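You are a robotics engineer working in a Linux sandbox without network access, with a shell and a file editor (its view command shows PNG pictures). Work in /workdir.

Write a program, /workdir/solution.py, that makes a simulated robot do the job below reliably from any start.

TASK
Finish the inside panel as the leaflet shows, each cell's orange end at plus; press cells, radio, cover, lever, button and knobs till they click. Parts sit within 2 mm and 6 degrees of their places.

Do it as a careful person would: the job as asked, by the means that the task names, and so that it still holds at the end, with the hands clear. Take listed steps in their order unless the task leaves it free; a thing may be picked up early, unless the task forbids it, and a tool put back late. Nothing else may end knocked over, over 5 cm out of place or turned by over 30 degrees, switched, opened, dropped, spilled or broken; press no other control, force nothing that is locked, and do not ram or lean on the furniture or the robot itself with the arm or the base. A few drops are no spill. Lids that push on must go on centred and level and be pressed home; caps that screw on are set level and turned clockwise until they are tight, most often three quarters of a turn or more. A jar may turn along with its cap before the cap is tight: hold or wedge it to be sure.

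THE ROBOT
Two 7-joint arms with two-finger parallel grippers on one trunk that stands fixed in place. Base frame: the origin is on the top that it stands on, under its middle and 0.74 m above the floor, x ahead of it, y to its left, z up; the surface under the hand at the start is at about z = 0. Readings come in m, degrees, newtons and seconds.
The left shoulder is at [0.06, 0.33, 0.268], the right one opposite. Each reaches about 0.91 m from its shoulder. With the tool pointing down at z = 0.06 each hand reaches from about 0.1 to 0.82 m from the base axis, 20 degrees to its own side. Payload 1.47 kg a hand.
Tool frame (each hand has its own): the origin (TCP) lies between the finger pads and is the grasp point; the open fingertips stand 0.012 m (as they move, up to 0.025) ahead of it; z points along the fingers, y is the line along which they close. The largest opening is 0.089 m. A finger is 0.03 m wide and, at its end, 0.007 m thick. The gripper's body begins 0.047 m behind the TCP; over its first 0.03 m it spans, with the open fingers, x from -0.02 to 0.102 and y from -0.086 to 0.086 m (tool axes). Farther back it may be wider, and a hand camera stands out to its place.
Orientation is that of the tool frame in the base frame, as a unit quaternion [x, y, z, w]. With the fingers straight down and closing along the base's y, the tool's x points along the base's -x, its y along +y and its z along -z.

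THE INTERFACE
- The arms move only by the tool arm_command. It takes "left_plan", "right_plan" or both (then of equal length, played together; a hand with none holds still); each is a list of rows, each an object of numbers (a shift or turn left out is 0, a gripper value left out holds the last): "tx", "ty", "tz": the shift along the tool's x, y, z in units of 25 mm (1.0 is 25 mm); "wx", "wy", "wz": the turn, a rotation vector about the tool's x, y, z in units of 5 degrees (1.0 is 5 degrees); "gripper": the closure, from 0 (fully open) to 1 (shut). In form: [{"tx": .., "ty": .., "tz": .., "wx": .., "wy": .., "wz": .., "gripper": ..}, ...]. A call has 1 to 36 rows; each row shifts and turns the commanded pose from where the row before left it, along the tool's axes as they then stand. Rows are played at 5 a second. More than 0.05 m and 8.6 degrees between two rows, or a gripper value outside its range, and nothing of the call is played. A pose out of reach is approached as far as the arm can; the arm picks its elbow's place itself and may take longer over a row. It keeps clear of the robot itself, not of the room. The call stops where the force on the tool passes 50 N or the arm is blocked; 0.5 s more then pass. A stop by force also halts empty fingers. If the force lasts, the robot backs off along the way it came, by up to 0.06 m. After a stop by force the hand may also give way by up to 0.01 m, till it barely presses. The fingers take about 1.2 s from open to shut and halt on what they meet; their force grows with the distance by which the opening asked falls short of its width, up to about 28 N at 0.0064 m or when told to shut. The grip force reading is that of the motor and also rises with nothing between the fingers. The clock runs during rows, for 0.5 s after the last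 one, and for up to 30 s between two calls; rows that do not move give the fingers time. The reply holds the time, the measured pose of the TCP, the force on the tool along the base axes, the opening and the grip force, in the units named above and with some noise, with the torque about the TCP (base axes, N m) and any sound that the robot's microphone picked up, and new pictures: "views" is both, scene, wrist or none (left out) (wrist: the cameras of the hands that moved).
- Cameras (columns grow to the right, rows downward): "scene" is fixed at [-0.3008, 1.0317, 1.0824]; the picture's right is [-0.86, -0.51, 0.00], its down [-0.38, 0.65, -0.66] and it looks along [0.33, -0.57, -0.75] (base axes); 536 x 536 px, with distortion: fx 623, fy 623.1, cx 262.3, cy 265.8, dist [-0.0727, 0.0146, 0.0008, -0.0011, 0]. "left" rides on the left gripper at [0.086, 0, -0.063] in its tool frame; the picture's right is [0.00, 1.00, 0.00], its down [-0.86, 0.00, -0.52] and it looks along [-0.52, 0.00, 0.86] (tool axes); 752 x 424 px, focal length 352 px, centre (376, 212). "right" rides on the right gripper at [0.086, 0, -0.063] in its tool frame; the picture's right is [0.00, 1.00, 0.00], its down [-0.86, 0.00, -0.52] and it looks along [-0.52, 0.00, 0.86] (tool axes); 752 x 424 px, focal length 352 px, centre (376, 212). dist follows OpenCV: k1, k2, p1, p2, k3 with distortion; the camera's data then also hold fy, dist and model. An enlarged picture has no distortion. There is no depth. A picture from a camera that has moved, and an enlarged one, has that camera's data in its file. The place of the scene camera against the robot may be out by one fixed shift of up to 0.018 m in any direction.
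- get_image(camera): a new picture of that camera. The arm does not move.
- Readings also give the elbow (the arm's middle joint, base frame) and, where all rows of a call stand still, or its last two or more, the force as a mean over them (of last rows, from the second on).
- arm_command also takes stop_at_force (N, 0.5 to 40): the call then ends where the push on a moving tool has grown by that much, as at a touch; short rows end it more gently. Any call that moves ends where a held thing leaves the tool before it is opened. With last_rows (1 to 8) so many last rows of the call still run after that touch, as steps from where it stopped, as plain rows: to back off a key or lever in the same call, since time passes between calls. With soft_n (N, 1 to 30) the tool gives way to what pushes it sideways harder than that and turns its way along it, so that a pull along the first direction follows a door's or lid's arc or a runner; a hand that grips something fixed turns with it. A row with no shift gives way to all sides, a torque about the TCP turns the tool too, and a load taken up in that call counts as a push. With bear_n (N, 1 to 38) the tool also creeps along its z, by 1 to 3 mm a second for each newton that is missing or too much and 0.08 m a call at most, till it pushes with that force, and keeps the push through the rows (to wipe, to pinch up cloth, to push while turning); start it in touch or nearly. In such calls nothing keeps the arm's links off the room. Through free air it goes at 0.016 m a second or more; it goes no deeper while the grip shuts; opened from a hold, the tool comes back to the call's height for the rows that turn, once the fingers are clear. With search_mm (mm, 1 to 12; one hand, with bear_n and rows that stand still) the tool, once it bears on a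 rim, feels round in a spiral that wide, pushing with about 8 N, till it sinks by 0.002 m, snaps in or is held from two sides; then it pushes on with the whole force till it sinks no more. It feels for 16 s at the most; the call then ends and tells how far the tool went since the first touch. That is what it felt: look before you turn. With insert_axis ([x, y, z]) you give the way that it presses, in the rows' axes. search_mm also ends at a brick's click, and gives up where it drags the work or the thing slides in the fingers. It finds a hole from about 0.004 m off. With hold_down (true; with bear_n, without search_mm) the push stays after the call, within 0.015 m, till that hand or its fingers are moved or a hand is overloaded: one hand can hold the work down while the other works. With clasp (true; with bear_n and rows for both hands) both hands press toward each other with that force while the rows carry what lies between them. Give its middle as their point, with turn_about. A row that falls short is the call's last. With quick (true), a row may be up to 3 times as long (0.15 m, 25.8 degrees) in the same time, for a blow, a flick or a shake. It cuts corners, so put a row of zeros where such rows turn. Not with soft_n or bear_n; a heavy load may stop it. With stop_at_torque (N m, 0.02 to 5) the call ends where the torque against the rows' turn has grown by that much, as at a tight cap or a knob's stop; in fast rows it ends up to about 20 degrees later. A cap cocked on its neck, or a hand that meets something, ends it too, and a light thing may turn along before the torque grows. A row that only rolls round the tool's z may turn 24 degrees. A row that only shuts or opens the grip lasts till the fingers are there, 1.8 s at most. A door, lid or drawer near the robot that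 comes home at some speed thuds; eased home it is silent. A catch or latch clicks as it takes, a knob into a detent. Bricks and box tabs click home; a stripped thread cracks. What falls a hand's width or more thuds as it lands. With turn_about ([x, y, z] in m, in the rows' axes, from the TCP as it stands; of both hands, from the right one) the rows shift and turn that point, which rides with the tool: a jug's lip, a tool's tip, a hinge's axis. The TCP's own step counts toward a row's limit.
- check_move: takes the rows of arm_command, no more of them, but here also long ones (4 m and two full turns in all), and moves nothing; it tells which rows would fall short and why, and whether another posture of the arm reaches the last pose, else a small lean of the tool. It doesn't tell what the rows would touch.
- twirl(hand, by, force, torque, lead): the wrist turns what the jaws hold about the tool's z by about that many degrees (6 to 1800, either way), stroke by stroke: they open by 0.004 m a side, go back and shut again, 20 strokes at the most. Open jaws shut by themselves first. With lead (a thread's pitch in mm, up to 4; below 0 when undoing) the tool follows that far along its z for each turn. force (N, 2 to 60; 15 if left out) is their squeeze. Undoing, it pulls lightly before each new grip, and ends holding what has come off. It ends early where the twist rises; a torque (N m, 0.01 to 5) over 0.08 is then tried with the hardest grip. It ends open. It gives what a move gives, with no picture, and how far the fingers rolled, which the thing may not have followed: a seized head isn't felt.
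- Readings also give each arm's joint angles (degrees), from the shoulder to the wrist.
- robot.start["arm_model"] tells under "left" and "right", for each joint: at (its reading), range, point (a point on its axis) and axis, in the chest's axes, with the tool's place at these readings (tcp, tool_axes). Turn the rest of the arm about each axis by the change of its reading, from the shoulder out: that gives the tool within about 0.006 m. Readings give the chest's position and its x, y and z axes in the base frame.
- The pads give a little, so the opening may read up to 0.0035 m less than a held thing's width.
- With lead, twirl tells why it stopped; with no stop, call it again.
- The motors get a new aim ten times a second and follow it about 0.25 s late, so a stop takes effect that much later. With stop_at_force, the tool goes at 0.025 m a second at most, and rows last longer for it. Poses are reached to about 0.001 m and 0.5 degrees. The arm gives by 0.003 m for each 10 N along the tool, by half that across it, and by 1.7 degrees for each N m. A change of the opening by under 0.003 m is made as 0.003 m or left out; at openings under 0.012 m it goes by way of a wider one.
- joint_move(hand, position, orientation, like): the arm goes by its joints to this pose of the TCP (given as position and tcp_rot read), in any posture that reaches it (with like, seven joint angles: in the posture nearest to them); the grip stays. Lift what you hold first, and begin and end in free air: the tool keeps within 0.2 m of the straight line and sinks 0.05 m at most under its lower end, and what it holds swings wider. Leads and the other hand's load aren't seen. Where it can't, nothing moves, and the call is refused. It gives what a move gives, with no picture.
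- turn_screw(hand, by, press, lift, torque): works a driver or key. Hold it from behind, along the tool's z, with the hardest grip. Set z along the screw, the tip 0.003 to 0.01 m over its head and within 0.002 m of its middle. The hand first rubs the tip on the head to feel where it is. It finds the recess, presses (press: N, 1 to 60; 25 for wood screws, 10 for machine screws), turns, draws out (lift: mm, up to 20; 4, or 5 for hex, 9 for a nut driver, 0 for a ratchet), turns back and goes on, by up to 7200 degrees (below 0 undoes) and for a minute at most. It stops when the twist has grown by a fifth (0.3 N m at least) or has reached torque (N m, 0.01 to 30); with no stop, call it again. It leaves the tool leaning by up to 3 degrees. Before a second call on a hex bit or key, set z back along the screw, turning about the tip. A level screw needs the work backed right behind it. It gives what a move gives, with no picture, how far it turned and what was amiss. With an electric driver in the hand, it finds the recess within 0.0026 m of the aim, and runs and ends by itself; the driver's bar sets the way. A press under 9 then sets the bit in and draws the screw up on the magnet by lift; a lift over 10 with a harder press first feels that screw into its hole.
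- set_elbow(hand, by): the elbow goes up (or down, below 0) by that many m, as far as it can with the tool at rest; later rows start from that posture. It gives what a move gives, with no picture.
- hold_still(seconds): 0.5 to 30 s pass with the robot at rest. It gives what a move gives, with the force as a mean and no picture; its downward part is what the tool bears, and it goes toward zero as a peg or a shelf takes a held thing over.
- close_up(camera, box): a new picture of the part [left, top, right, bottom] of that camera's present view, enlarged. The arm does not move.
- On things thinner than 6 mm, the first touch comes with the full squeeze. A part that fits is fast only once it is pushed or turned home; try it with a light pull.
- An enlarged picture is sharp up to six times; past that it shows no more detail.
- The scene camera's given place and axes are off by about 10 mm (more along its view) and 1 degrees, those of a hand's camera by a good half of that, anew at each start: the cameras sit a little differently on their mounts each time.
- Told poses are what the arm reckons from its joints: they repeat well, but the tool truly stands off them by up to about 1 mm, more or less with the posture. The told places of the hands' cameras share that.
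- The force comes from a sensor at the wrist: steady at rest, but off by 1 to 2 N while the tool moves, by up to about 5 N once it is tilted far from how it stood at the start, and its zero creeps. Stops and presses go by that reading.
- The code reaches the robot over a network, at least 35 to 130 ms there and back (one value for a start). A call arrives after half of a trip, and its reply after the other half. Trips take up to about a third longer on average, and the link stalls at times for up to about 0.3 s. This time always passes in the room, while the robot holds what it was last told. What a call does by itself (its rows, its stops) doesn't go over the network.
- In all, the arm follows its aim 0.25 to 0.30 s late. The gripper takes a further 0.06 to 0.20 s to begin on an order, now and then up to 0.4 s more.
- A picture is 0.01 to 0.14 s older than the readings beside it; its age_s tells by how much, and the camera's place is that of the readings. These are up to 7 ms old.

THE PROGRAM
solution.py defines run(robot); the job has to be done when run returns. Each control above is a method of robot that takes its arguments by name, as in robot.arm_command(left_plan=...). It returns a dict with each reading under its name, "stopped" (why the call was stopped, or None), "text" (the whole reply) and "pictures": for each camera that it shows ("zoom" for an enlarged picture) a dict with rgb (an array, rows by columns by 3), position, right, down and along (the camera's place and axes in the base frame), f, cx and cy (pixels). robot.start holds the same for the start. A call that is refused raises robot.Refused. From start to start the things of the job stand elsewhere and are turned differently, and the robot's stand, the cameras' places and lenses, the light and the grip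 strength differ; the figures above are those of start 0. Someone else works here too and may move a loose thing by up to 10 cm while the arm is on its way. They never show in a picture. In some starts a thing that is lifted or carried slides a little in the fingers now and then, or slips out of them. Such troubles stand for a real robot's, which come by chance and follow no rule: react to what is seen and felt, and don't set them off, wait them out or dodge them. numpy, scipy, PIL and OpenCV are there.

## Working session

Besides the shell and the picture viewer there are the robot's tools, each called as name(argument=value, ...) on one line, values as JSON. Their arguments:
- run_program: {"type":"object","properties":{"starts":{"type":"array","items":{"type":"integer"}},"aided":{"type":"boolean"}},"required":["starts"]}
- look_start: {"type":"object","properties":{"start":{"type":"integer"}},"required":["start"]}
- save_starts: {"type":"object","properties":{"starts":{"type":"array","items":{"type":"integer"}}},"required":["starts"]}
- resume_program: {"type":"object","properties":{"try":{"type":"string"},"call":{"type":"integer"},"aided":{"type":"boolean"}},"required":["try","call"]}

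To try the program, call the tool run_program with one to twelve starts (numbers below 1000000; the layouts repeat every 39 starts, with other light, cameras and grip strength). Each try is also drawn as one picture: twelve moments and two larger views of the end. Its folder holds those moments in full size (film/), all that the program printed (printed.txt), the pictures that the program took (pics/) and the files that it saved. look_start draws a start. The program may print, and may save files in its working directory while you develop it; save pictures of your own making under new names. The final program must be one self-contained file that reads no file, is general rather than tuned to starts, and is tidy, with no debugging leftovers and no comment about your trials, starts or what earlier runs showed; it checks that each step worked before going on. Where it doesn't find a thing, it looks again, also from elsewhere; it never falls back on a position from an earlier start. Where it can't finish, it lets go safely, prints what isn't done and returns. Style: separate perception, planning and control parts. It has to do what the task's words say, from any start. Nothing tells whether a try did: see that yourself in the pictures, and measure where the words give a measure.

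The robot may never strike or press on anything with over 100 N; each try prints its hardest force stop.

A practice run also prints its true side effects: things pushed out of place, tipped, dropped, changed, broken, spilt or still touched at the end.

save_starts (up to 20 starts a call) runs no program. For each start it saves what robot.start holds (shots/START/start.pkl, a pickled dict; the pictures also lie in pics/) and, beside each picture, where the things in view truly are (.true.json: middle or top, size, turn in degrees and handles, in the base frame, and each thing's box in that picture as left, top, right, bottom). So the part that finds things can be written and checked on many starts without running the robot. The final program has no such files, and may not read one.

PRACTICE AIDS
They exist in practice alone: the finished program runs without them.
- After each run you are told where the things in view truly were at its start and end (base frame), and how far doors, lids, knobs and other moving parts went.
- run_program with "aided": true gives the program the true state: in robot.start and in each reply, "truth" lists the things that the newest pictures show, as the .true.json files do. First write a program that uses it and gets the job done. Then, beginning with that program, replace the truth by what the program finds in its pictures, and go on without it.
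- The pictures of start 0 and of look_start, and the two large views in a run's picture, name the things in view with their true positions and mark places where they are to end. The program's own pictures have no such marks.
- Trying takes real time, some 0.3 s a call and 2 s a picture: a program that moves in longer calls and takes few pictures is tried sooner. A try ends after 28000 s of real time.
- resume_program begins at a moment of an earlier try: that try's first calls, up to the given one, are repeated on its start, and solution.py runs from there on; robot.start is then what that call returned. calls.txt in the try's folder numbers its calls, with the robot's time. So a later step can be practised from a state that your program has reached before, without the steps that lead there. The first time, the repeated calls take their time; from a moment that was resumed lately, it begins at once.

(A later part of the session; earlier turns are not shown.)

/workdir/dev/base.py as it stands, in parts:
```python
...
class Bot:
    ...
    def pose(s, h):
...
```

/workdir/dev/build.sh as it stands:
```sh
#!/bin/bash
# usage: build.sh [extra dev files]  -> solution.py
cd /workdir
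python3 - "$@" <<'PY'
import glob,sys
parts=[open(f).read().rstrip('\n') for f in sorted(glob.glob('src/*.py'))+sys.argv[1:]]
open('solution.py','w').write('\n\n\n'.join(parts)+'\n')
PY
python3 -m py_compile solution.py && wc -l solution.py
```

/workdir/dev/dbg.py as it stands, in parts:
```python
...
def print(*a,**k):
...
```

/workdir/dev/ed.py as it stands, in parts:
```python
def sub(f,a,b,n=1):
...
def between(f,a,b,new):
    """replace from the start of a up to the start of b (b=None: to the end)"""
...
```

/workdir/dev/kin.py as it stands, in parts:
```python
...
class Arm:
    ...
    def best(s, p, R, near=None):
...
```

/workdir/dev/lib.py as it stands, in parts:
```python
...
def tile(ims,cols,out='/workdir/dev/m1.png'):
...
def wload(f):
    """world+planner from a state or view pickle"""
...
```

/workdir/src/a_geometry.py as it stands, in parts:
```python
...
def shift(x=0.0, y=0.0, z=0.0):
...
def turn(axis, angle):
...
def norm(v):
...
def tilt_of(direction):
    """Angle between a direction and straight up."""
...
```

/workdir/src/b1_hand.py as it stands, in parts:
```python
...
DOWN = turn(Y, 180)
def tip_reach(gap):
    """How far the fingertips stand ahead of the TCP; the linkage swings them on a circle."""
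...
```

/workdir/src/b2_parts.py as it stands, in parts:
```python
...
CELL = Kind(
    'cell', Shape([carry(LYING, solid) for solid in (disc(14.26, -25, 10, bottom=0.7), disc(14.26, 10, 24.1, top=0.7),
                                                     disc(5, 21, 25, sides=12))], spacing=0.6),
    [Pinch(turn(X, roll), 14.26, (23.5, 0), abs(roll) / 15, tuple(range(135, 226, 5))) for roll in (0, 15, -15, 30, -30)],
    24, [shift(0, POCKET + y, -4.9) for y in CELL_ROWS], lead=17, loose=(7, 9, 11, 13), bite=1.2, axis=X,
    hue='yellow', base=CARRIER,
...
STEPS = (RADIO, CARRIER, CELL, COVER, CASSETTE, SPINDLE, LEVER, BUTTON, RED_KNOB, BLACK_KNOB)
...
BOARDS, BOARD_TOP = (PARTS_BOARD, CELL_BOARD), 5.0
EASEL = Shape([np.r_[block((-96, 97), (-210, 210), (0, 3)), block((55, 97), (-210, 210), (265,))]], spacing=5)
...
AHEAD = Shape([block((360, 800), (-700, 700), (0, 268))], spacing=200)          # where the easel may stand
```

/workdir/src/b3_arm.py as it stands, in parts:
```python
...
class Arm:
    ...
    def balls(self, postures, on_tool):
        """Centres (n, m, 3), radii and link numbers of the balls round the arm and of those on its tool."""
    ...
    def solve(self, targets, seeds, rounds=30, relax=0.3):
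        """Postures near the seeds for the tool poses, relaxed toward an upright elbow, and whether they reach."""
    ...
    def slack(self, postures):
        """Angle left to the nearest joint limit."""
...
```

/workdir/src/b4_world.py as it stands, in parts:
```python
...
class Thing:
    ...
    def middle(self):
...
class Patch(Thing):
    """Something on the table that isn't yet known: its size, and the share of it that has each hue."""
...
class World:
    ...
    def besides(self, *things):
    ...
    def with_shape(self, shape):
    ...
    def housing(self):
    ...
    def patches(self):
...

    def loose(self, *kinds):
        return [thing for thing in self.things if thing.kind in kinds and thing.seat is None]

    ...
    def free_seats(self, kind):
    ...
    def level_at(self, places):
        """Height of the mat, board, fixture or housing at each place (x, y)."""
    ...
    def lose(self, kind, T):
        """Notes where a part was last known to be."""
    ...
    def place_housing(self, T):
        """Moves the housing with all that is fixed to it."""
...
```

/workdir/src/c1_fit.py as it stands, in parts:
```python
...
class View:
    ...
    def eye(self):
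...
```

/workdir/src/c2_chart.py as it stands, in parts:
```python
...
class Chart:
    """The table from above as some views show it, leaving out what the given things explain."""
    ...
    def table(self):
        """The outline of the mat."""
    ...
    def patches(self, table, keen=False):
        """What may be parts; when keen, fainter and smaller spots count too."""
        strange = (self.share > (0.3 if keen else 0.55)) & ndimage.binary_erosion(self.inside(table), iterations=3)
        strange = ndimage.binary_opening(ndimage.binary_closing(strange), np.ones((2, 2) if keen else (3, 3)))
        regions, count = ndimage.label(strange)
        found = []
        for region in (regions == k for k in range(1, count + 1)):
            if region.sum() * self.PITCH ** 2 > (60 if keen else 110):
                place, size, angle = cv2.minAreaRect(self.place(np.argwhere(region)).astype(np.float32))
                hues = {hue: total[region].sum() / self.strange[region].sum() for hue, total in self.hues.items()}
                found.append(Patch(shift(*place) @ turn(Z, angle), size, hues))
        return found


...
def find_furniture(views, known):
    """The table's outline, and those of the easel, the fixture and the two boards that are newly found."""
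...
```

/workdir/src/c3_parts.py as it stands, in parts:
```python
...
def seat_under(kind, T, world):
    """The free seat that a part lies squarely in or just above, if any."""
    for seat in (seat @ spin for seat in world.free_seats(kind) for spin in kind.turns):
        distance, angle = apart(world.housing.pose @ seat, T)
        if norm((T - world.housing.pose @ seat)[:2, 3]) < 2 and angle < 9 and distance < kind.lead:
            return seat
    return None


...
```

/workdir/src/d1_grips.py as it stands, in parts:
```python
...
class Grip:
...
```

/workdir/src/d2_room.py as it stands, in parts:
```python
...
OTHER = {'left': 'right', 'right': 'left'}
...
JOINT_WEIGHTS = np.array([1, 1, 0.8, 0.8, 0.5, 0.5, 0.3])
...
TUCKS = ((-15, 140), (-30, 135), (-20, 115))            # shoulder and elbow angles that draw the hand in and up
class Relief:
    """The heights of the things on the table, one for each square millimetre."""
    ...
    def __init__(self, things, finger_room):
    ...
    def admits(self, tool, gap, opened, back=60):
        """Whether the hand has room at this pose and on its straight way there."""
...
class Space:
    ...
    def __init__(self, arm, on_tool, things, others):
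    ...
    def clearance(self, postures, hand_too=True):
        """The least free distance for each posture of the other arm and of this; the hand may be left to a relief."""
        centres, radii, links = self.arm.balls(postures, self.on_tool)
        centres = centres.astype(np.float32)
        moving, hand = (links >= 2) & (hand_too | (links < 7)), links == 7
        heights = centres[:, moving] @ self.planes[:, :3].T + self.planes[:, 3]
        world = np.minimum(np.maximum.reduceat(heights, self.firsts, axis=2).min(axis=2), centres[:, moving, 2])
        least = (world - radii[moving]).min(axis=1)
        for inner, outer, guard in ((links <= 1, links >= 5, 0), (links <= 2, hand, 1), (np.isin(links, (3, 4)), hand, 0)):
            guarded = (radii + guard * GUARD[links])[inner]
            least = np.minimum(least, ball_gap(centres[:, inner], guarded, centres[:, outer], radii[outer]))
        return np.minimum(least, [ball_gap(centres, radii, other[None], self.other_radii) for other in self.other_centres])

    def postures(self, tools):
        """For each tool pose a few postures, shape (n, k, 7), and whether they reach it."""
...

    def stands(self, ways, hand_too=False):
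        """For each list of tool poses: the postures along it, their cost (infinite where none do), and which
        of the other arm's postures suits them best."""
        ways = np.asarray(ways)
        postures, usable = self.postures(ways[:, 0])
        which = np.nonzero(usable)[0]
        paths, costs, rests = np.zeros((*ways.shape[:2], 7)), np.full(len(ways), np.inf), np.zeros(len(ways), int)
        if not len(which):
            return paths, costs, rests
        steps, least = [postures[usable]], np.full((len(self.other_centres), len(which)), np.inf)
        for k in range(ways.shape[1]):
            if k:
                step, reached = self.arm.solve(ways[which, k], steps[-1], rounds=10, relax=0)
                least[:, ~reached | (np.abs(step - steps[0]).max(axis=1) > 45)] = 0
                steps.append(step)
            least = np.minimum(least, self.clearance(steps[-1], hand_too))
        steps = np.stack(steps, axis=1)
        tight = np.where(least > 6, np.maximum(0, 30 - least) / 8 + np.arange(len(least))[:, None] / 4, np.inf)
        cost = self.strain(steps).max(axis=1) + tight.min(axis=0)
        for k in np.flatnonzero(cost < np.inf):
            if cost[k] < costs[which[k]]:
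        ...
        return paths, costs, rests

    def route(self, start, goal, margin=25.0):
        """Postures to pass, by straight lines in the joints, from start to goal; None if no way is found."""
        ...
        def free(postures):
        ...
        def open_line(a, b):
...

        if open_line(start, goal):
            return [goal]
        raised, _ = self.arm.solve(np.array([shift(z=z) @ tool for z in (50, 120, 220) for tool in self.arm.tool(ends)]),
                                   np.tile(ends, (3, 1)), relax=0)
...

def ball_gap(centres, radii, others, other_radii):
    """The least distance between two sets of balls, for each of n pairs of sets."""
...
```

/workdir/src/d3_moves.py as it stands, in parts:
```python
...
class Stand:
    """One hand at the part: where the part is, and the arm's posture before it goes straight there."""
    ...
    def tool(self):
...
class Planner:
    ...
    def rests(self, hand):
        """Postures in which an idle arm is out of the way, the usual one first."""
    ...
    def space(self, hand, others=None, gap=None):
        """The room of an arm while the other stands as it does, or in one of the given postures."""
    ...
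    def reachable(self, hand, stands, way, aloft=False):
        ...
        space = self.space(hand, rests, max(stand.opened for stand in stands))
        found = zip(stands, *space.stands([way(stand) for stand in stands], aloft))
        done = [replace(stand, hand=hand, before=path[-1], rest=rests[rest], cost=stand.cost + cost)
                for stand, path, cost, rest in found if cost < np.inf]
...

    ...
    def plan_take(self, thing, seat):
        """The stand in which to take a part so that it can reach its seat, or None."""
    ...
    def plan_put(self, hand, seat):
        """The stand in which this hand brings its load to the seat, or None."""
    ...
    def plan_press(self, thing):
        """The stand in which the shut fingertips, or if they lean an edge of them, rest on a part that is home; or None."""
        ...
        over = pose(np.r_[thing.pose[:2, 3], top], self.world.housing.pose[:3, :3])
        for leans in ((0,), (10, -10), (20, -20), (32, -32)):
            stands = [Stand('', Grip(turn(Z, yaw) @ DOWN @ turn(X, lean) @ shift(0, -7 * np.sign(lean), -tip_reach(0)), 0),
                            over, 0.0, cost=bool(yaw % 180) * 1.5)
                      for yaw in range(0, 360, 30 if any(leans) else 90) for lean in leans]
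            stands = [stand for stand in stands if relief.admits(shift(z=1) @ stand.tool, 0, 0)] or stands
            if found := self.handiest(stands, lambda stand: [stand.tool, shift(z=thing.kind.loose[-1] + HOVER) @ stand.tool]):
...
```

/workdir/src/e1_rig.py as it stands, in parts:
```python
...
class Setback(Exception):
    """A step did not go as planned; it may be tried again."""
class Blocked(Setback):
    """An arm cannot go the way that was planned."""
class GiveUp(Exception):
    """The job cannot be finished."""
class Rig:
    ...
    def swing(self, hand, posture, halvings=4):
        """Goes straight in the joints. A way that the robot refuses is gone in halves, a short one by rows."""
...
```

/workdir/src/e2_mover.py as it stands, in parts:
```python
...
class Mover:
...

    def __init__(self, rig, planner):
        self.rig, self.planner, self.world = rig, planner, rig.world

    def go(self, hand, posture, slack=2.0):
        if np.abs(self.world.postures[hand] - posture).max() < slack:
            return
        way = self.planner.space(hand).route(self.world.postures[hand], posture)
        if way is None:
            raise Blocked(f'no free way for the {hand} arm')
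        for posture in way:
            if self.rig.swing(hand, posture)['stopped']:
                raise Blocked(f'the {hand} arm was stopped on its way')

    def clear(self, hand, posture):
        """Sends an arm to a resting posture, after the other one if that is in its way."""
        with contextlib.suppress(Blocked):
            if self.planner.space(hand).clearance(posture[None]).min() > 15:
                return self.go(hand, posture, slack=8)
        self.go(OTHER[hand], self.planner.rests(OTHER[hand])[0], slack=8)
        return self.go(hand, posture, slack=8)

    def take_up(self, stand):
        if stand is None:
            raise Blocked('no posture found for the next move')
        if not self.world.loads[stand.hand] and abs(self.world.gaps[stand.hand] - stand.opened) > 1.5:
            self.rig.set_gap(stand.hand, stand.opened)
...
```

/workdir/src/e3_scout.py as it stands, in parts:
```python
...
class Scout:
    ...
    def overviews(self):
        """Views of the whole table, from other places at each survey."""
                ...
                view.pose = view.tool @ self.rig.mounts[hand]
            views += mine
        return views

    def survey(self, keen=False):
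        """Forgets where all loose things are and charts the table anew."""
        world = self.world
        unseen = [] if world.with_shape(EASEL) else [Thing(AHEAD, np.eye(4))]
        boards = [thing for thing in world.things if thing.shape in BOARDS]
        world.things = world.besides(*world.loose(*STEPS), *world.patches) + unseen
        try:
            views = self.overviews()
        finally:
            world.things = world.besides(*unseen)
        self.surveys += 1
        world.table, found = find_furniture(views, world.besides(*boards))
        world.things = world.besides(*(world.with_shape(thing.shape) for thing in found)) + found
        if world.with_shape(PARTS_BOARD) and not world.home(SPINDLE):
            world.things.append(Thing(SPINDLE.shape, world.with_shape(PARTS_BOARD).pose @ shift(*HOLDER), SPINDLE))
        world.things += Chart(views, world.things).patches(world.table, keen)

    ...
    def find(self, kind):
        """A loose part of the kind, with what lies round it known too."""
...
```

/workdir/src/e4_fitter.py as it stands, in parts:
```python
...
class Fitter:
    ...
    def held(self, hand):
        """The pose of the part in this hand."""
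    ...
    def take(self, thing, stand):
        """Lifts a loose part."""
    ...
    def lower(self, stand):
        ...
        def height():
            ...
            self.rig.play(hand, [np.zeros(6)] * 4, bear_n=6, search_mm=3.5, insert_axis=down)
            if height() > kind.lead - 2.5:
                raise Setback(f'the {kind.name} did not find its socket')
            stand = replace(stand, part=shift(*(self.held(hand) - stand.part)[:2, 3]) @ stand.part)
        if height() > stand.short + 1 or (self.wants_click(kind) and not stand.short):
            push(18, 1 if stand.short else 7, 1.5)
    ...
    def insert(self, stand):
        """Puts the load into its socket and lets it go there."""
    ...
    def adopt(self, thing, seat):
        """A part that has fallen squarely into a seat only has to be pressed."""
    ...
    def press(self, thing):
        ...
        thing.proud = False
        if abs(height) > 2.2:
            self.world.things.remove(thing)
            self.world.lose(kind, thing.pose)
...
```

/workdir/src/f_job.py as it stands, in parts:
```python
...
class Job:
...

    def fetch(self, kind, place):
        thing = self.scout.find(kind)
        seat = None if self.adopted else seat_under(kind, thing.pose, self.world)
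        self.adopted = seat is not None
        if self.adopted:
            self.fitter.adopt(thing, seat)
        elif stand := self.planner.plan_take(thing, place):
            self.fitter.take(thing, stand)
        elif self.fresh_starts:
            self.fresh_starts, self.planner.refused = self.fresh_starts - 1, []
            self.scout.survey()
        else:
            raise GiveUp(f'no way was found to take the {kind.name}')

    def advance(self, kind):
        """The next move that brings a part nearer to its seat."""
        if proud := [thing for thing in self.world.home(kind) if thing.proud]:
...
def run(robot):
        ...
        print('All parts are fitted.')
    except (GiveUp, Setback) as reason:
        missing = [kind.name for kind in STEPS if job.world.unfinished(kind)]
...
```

```bash
cd /workdir && python - <<'E'
exec(open('/workdir/dev/ed.py').read())
# press across
sub('d3','''        for leans in ((0,), (10, -10), (20, -20), (32, -32)):
            stands = [Stand('', Grip(turn(Z, yaw) @ DOWN @ turn(X, lean) @ shift(0, -7 * np.sign(lean), -tip_reach(0)), 0),
                            over, 0.0, cost=bool(yaw % 180) * 1.5)
                      for yaw in range(0, 360, 30 if any(leans) else 90) for lean in leans]
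''','''        skews = (0, 20, -20) if thing.kind is CELL else (0, 30, -30, 60, -60, 90)    # tips along a cell would slide off it
        for leans in ((0,), (10, -10), (20, -20), (32, -32)):
            stands = [Stand('', Grip(turn(Z, across + skew) @ DOWN @ turn(X, lean)
                                     @ shift(0, -7 * np.sign(lean), -tip_reach(0)), 0), over, 0.0, cost=abs(skew) / 45)
                      for across in (90, -90) for skew in skews for lean in leans]
''')
sub('e4','''        if abs(height) > 2.2:
            self.world''','''        if height > 2.2 or (height < -2.2 and self.rig.clicks == self.earlier_clicks):
            self.world''')
sub('e4','''            if height() > kind.lead - 2.5:
                raise Setback(f'the {kind.name} did not find its socket')
            stand = replace(stand, part=shift(*(self.held(hand) - stand.part)[:2, 3]) @ stand.part)
''','''            aside = (self.held(hand) - stand.part)[:2, 3]
            if height() > kind.lead - 2.5 or norm(aside) > 4.5:
                raise Setback(f'the {kind.name} did not find its socket')
            stand = replace(stand, part=shift(*aside) @ stand.part)
''')
sub('c3',"[:2, 3]) < 2 and angle < 9 and distance < kind.lead:","[:2, 3]) < 3.5 and angle < 9 and distance < kind.lead:")
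between('f_job','    def fetch(self, kind, place):','    def advance(','''    def fetch(self, kind, place):
        thing = self.scout.find(kind)
        seat = seat_under(kind, thing.pose, self.world)
        stand = self.planner.plan_take(thing, place) if seat is None or self.adopted else None
        self.adopted = not stand and seat is not None
        if stand:
            self.fitter.take(thing, stand)
        elif self.adopted:
            self.fitter.adopt(thing, seat)
        elif self.fresh_starts:
            self.fresh_starts, self.planner.refused = self.fresh_starts - 1, []
            self.scout.survey()
        else:
            raise GiveUp(f'no way was found to take the {kind.name}')

''')
sub('f_job',"""    except (GiveUp, Setback) as reason:""","""    except Exception as reason:""")
# survey keeps what is on the housing; no views
between('e3','''        world = self.world
        unseen = []''','        self.surveys += 1','''        world = self.world
        unseen = [] if world.with_shape(EASEL) else [Thing(AHEAD, np.eye(4))]
        boards = [thing for thing in world.things if thing.shape in BOARDS]
        for thing in world.loose(*STEPS):
            if world.level_at(thing.middle[None, :2]) > BOARD_TOP + 1:
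                world.lose(thing.kind, thing.pose)
        charted = [patch for patch in world.patches if patch.pose[2, 3] < BOARD_TOP + 1]
        world.things = world.besides(*world.loose(*STEPS), *charted) + unseen
        try:
            views = self.overviews()
        finally:
            world.things = world.besides(*unseen)
''')
sub('e3','''            views += mine
        return views''','''            views += mine
        if not views:
            raise Blocked('no camera could be brought over the table')
        return views''')
sub('e3',"Chart(views, world.things).patches(world.table, keen)","Chart(views, world.besides(*world.patches)).patches(world.table, keen)")
sub('e3',"find_furniture(views, world.besides(*boards))","find_furniture(views, world.besides(*boards, *world.patches))")
sub('c2',"""                found.append(Patch(shift(*place) @ turn(Z, angle), size, hues))""","""                if min(size) > 7 or cv2.pointPolygonTest(table.astype(np.float32), place, True) > 20:
                    found.append(Patch(shift(*place) @ turn(Z, angle), size, hues))""")
# rests
sub('d2','''        return np.minimum(least, [ball_gap(centres, radii, other[None], self.other_radii) for other in self.other_centres])
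''','''        return np.minimum(least, self.from_other(centres, radii))

    def from_other(self, centres, radii):
        return np.array([ball_gap(centres, radii, other[None], self.other_radii) for other in self.other_centres])

    def crowds(self, posture):
        """Whether this posture is in the way of each posture of the other arm."""
        return self.from_other(*self.arm.balls(posture[None], self.on_tool)[:2])[:, 0] < 5
''')
sub('d2','''    def stands(self, ways, hand_too=False):
        """For each list of tool poses: the postures along it, their cost (infinite where none do), and which
        of the other arm's postures suits them best."""''','''    def stands(self, ways, hand_too=False, bother=0.0):
        """For each list of tool poses: the postures along it, their cost (infinite where none do), and which
        of the other arm's postures suits them best; bother is the cost of each of those."""''')
sub('d2',"np.maximum(0, 30 - least) / 8 + np.arange(len(least))[:, None] / 4, np.inf)","np.maximum(0, 30 - least) / 8 + np.reshape(bother, (-1, 1)), np.inf)")
sub('d3','''        found = zip(stands, *space.stands([way(stand) for stand in stands], aloft))
''','''        upheaval = 0.5 + (6 if self.world.loads[hand] else 0.5) * space.crowds(self.world.postures[hand])
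        bother = np.arange(len(rests)) / 4 + upheaval * [not self.world.stands_in(OTHER[hand], rest, 8) for rest in rests]
        found = zip(stands, *space.stands([way(stand) for stand in stands], aloft, bother))
''')
sub('b4','''    def loose(self, *kinds):''','''    def stands_in(self, hand, posture, slack):
        return np.abs(self.postures[hand] - posture).max() < slack

    def loose(self, *kinds):''')
between('e2','    def __init__(self, rig, planner):','    def take_up(','''    def __init__(self, rig, planner):
        self.rig, self.planner, self.world = rig, planner, rig.world
        self.trails = {hand: [] for hand in OTHER}      # the postures that each arm came through last

    def go(self, hand, posture, slack=2.0):
        if self.world.stands_in(hand, posture, slack):
            return
        way = self.planner.space(hand).route(self.world.postures[hand], posture, self.trails[hand],
                                             low=bool(self.world.loads[hand]))
        if way is None:
            raise Blocked(f'no free way for the {hand} arm')
        for posture in way:
            self.trails[hand] = self.trails[hand][-7:] + [self.world.postures[hand]]
            if self.rig.swing(hand, posture)['stopped']:
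                raise Blocked(f'the {hand} arm was stopped on its way')

    def clear(self, hand, posture):
        """Sends an arm to a resting posture, after the other one if that is in its way."""
        with contextlib.suppress(Blocked):
            if self.world.stands_in(hand, posture, 8) or not self.planner.space(hand).crowds(posture):
                return self.go(hand, posture, slack=8)
        self.go(OTHER[hand], self.planner.rests(OTHER[hand])[0], slack=8)
        return self.go(hand, posture, slack=8)

''')
E
grep -n "def route" -A34 src/d2_room.py | head -5; cat dev/t_route.py
```

```text
141:    def route(self, start, goal, margin=25.0):
142-        """Postures to pass, by straight lines in the joints, from start to goal; None if no way is found."""
143-        ends = np.array([start, goal])
144-        at_ends = self.clearance(ends)[0]
145-
exec(open('/workdir/dev/lib.py').read())
W,P=wload('runs/026_start79/s0255.pkl');P.refused=[]
st=P.plan_put('left',W.housing.pose@W.free_seats(CELL)[0]);print(W.postures,st.before,st.rest)
sp=P.space('left');a,b=W.postures['left'],st.before
line=np.linspace(a,b,15);print(sp.clearance(line)[0].round());print(sp.arm.tool(line)[:,:3,3].round().T)
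t=time.time();print(sp.route(a,b),time.time()-t)
```

```bash
cd /workdir && python - <<'E'
exec(open('/workdir/dev/ed.py').read())
sub('d2','''    def route(self, start, goal, margin=25.0):
        """Postures to pass, by straight lines in the joints, from start to goal; None if no way is found."""
''','''    def route(self, start, goal, trail=(), low=False, margin=25.0):
        """Postures to pass, by straight lines in the joints, from start to goal; None if no way is found.
        The trail that led to the start may serve again. A low way keeps near the table where it can."""
''')
between('d2','        raised, _ = self.arm.solve(','def ball_gap(','''        way = None
        for nodes in itertools.accumulate(self.waypoints(ends, trail), lambda old, new: np.r_[old, new]):
            usable = free(nodes) & (self.arm.slack(nodes) > 4) & (nodes[:, 5] > min(15, *ends[:, 5]) - 1)
            nodes = np.r_[ends, nodes[usable]]
            tolls = low * np.maximum(0, self.arm.tool(nodes)[:, 2, 3] - 150) / 2
            found = shortest_way(nodes, tolls, open_line)
            way = list(nodes[found]) if found else way
            if found and tolls[found[:-1]].sum() < 40:
                break
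        return way or (self.route(start, goal, trail, low, margin / 2) if margin > 15 else None)

    def waypoints(self, ends, trail):
        """Yields postures that a way may pass: the usual ones, then some low over the table, then any."""
        raised, _ = self.arm.solve(np.array([shift(z=z) @ tool for z in (50, 120, 220) for tool in self.arm.tool(ends)]),
                                   np.tile(ends, (3, 1)), relax=0)
        tucked = [(swing, shoulder, 0, elbow, 0, 180 - shoulder - elbow, roll) for shoulder, elbow in TUCKS
                  for swing, *_, roll in np.linspace(*ends, 5)]
        yield np.r_[raised, (raised[::2] + raised[1::2]) / 2, tucked, np.reshape(trail, (-1, 7))]
        random = np.random.default_rng(0)
        between = ends[0] + np.clip(random.uniform(-0.3, 1.3, (400, 1)), 0, 1) * (ends[1] - ends[0])
        tools = self.arm.tool(between[:100])
        tools[:, :3, 3] = np.c_[random.normal(tools[:, :2, 3], 70), random.uniform(100, 200, len(tools))]
        yield self.arm.solve(tools, between[:100], relax=0)[0]
        yield between + random.uniform(0, 1, (400, 1)) ** 2 * random.normal((0, -25, 0, -15, 0, 15, 0), 30, (400, 7))


def shortest_way(nodes, tolls, open_line):
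    """The nodes to pass from the first to the second; only the lines that seem to be of use are tested."""
    lengths, checked = norm((nodes[:, None] - nodes) * JOINT_WEIGHTS) ** 1.1 + 25 + tolls, set()
    for _ in range(400):
        before = dijkstra(lengths, indices=0, return_predecessors=True)[1]
        path = [1]
        while path[0] > 0:
            path.insert(0, before[path[0]])
        if path[0] < 0:
            break
        for a, b in zip(path, path[1:]):
            if (a, b) not in checked and not open_line(nodes[a], nodes[b]):
                lengths[a, b] = lengths[b, a] = 0
                lengths[:, [a, b]] *= 1.05
                break
            checked.add((a, b))
        else:
            return path[1:]
    return None


''')
E
cat > dev/t_low.py <<'E'
exec(open('/workdir/dev/lib.py').read())
for a in sys.argv[1:]:
    r,n=a.split('@');fs=[f for f in sorted(glob.glob(f'runs/*_start{r}/s0*.pkl')) if int(f[-8:-4])>int(n)]
    W,P=wload(fs[0]);P.refused=[];h=next(h for h,l in W.loads.items() if l);k=W.loads[h].kind
    st=P.plan_put(h,W.housing.pose@W.free_seats(k)[0])
    if not st: print(a,'no put');continue
    moved=not W.stands_in(OTHER[h],st.rest,8);cr=P.space(OTHER[h]).crowds(st.rest)
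    W.postures[OTHER[h]]=st.rest;t=time.time();way=P.space(h).route(W.postures[h],st.before,low=True)
    q=np.concatenate([np.linspace(a_,b,12) for a_,b in zip([W.postures[h]]+way,way)])
    print(a,k.name,h,'other moves',moved,'crowded',cr,f'{time.time()-t:.1f}s',[W.arms[h].tool(q)[:3,3].round().tolist() for q in [W.postures[h]]+way],'top',W.arms[h].tool(q)[:,2,3].max().round())
E
OMP_NUM_THREADS=1 python dev/t_low.py 171@264 170@394 174@384 176@197 176@132 172@254 173@253 173@339 177@406 179@91 168@414 139@132 139@279 142@273 142@466 123@229
```

```text
171@264 cassette right other moves True crowded [False] 0.0s [[321.0, 152.0, 90.0], [321.0, 152.0, 140.0], [273.0, 184.0, 146.0], [221.0, 211.0, 101.0]] top 146.0
170@394 thumb knob right other moves False crowded [False] 0.1s [[176.0, 153.0, 95.0], [187.0, 24.0, 185.0], [271.0, 219.0, 155.0], [271.0, 219.0, 105.0]] top 192.0
174@384 button right other moves True crowded [False] 0.1s [[345.0, -56.0, 138.0], [352.0, -93.0, 185.0], [223.0, 204.0, 137.0]] top 185.0
176@197 cell left other moves False crowded [False] 0.3s [[236.0, -316.0, 92.0], [256.0, -175.0, 138.0], [253.0, -128.0, 125.0], [250.0, -170.0, 101.0]] top 138.0
176@132 cell left other moves False crowded [False] 0.4s [[249.0, -362.0, 93.0], [351.0, -90.0, 127.0], [255.0, -128.0, 103.0]] top 131.0
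172@254 cassette left other moves False crowded [False] 0.5s [[171.0, 400.0, 93.0], [382.0, 411.0, 129.0], [320.0, 153.0, 165.0], [268.0, 165.0, 105.0]] top 196.0
173@253 cassette right other moves False crowded [False] 0.1s [[185.0, 216.0, 91.0], [244.0, -2.0, 185.0], [272.0, 162.0, 101.0]] top 185.0
173@339 no put
177@406 thumb knob right other moves False crowded [False] 0.1s [[164.0, 204.0, 95.0], [221.0, 165.0, 150.0], [271.0, 119.0, 104.0]] top 150.0
179@91 carrier left other moves False crowded [False] 0.1s [[335.0, -335.0, 89.0], [308.0, -263.0, 229.0], [270.0, -160.0, 100.0]] top 229.0
168@414 thumb knob right other moves True crowded [False] 0.0s [[127.0, 217.0, 95.0], [219.0, 125.0, 152.0], [276.0, 19.0, 107.0]] top 152.0
139@132 cell right other moves False crowded [False] 0.4s [[208.0, -523.0, 91.0], [346.0, -489.0, 145.0], [382.0, -363.0, 153.0], [211.0, -277.0, 101.0]] top 184.0
139@279 cassette left other moves False crowded [False] 0.9s [[-19.0, 140.0, 94.0], [86.0, 164.0, 118.0], [226.0, -112.0, 123.0], [223.0, -189.0, 104.0]] top 157.0
142@273 cassette left other moves False crowded [False] 0.8s [[482.0, 506.0, 91.0], [388.0, 532.0, 107.0], [342.0, 343.0, 158.0], [273.0, 162.0, 101.0]] top 158.0
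142@466 privacy knob right other moves True crowded [False] 0.1s [[362.0, 162.0, 94.0], [362.0, 162.0, 214.0], [271.0, 266.0, 102.0]] top 214.0
123@229 cell right other moves False crowded [False] 0.5s [[204.0, -424.0, 92.0], [357.0, -278.0, 129.0], [297.0, -277.0, 129.0], [255.0, -236.0, 100.0]] top 169.0
```

```bash
cd /workdir && cat > dev/t_press2.py <<'E'
exec(open('/workdir/dev/lib.py').read())
W,P=wload('runs/029_start121/s0220.pkl');base=[t for t in W.furniture if t.shape not in BOARDS and t.shape is not EASEL]
for h in OTHER: W.postures[h]=P.rests(h)[0]
for x,y in itertools.product((220,270),(-200,-150,-100,150,200)):
    W.things=list(base);W.place_housing(shift(x,y,35));out=[]
    for k in STEPS:
        for seat in k.seats:
            t=Thing(k.shape,W.housing.pose@seat,k,seat=seat);W.things.append(t);s=P.plan_press(t)
            ok=s and Relief(W.besides(t),0).admits(shift(z=1)@s.tool,0,0)
            out.append(k.name[:3]+':'+('NONE' if not s else f"{s.hand[0]}{tilt_of(-s.tool[:3,2]):.0f}/{np.degrees(np.arctan2(s.tool[1,0],s.tool[0,0])):.0f}"+('' if ok else '!')))
    print(x,y,' '.join(out),flush=True)
E
OMP_NUM_THREADS=1 python dev/t_press2.py
```

```text
220 -200 rad:r0/30 car:r0/-0 cel:l10/110 cel:r0/90 cel:r0/70 cel:r0/-70 cov:r0/-90 cas:l0/-90 spi:l0/-60 lev:l0/-60 but:l0/-60 pri:l0/-90 thu:l0/-90
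220 -150 rad:l0/-90 car:r0/30 cel:l0/-90 cel:r10/90 cel:l10/110 cel:r10/-110 cov:r0/30 cas:l0/-90 spi:l0/-90 lev:l0/-90 but:l0/-90 pri:r0/90 thu:l0/-90
220 -100 rad:l0/-90 car:l0/-90 cel:l0/-70 cel:l0/-70 cel:l0/-90 cel:l10/-70 cov:l0/-90 cas:l0/-90 spi:l0/-90 lev:l0/-90 but:l0/-90 pri:l0/-90 thu:r0/90
220 150 rad:r0/90 car:l0/-90 cel:r0/90 cel:l0/-90 cel:l0/-90 cel:l0/-90 cov:l0/-90 cas:r0/90 spi:r0/60 lev:r0/60 but:r0/60 pri:l0/90 thu:r0/90
220 200 rad:r0/90 car:r0/90 cel:r0/90 cel:r0/90 cel:r0/90 cel:r0/90 cov:r0/90 cas:r0/90 spi:r0/60 lev:r0/60 but:r0/60 pri:l0/90 thu:l0/90
270 -200 rad:l0/-90 car:r10/90 cel:l0/110 cel:r10/90 cel:r10/90 cel:r10/-90 cov:r0/180 cas:l0/-90 spi:l0/-90 lev:l0/-90 but:l0/-90 pri:r0/90 thu:l0/-90
270 -150 rad:l0/-90 car:l0/-90 cel:l0/-90 cel:r0/90 cel:l0/-90 cel:r10/90 cov:r0/90 cas:l0/-90 spi:l0/-90 lev:l0/-90 but:l0/-90 pri:r0/90 thu:r0/90
270 -100 rad:l0/-90 car:l0/-90 cel:l0/-90 cel:l0/-90 cel:l0/-90 cel:l0/-90 cov:l0/-90 cas:r0/90 spi:r0/90 lev:r0/90 but:r0/90 pri:l0/-90 thu:r0/90
270 150 rad:r0/90 car:l0/-90 cel:l0/-90 cel:l0/-90 cel:l0/-90 cel:l0/-90 cov:l0/-90 cas:r0/90 spi:r0/90 lev:r0/90 but:r0/90 pri:l0/-90 thu:r0/90
270 200 rad:r0/90 car:l0/-90 cel:r0/90 cel:r0/90 cel:l0/-90 cel:l0/-90 cov:l0/-90 cas:r0/90 spi:r0/90 lev:r0/90 but:r0/90 pri:l0/180 thu:l0/-90
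```

```bash
cd /workdir
dev/build.sh dev/dbg.py && OMP_NUM_THREADS=1 python -c "
exec(open('solution.py').read().split('# ---- debugging')[0])"
```

```text
2654 solution.py
```

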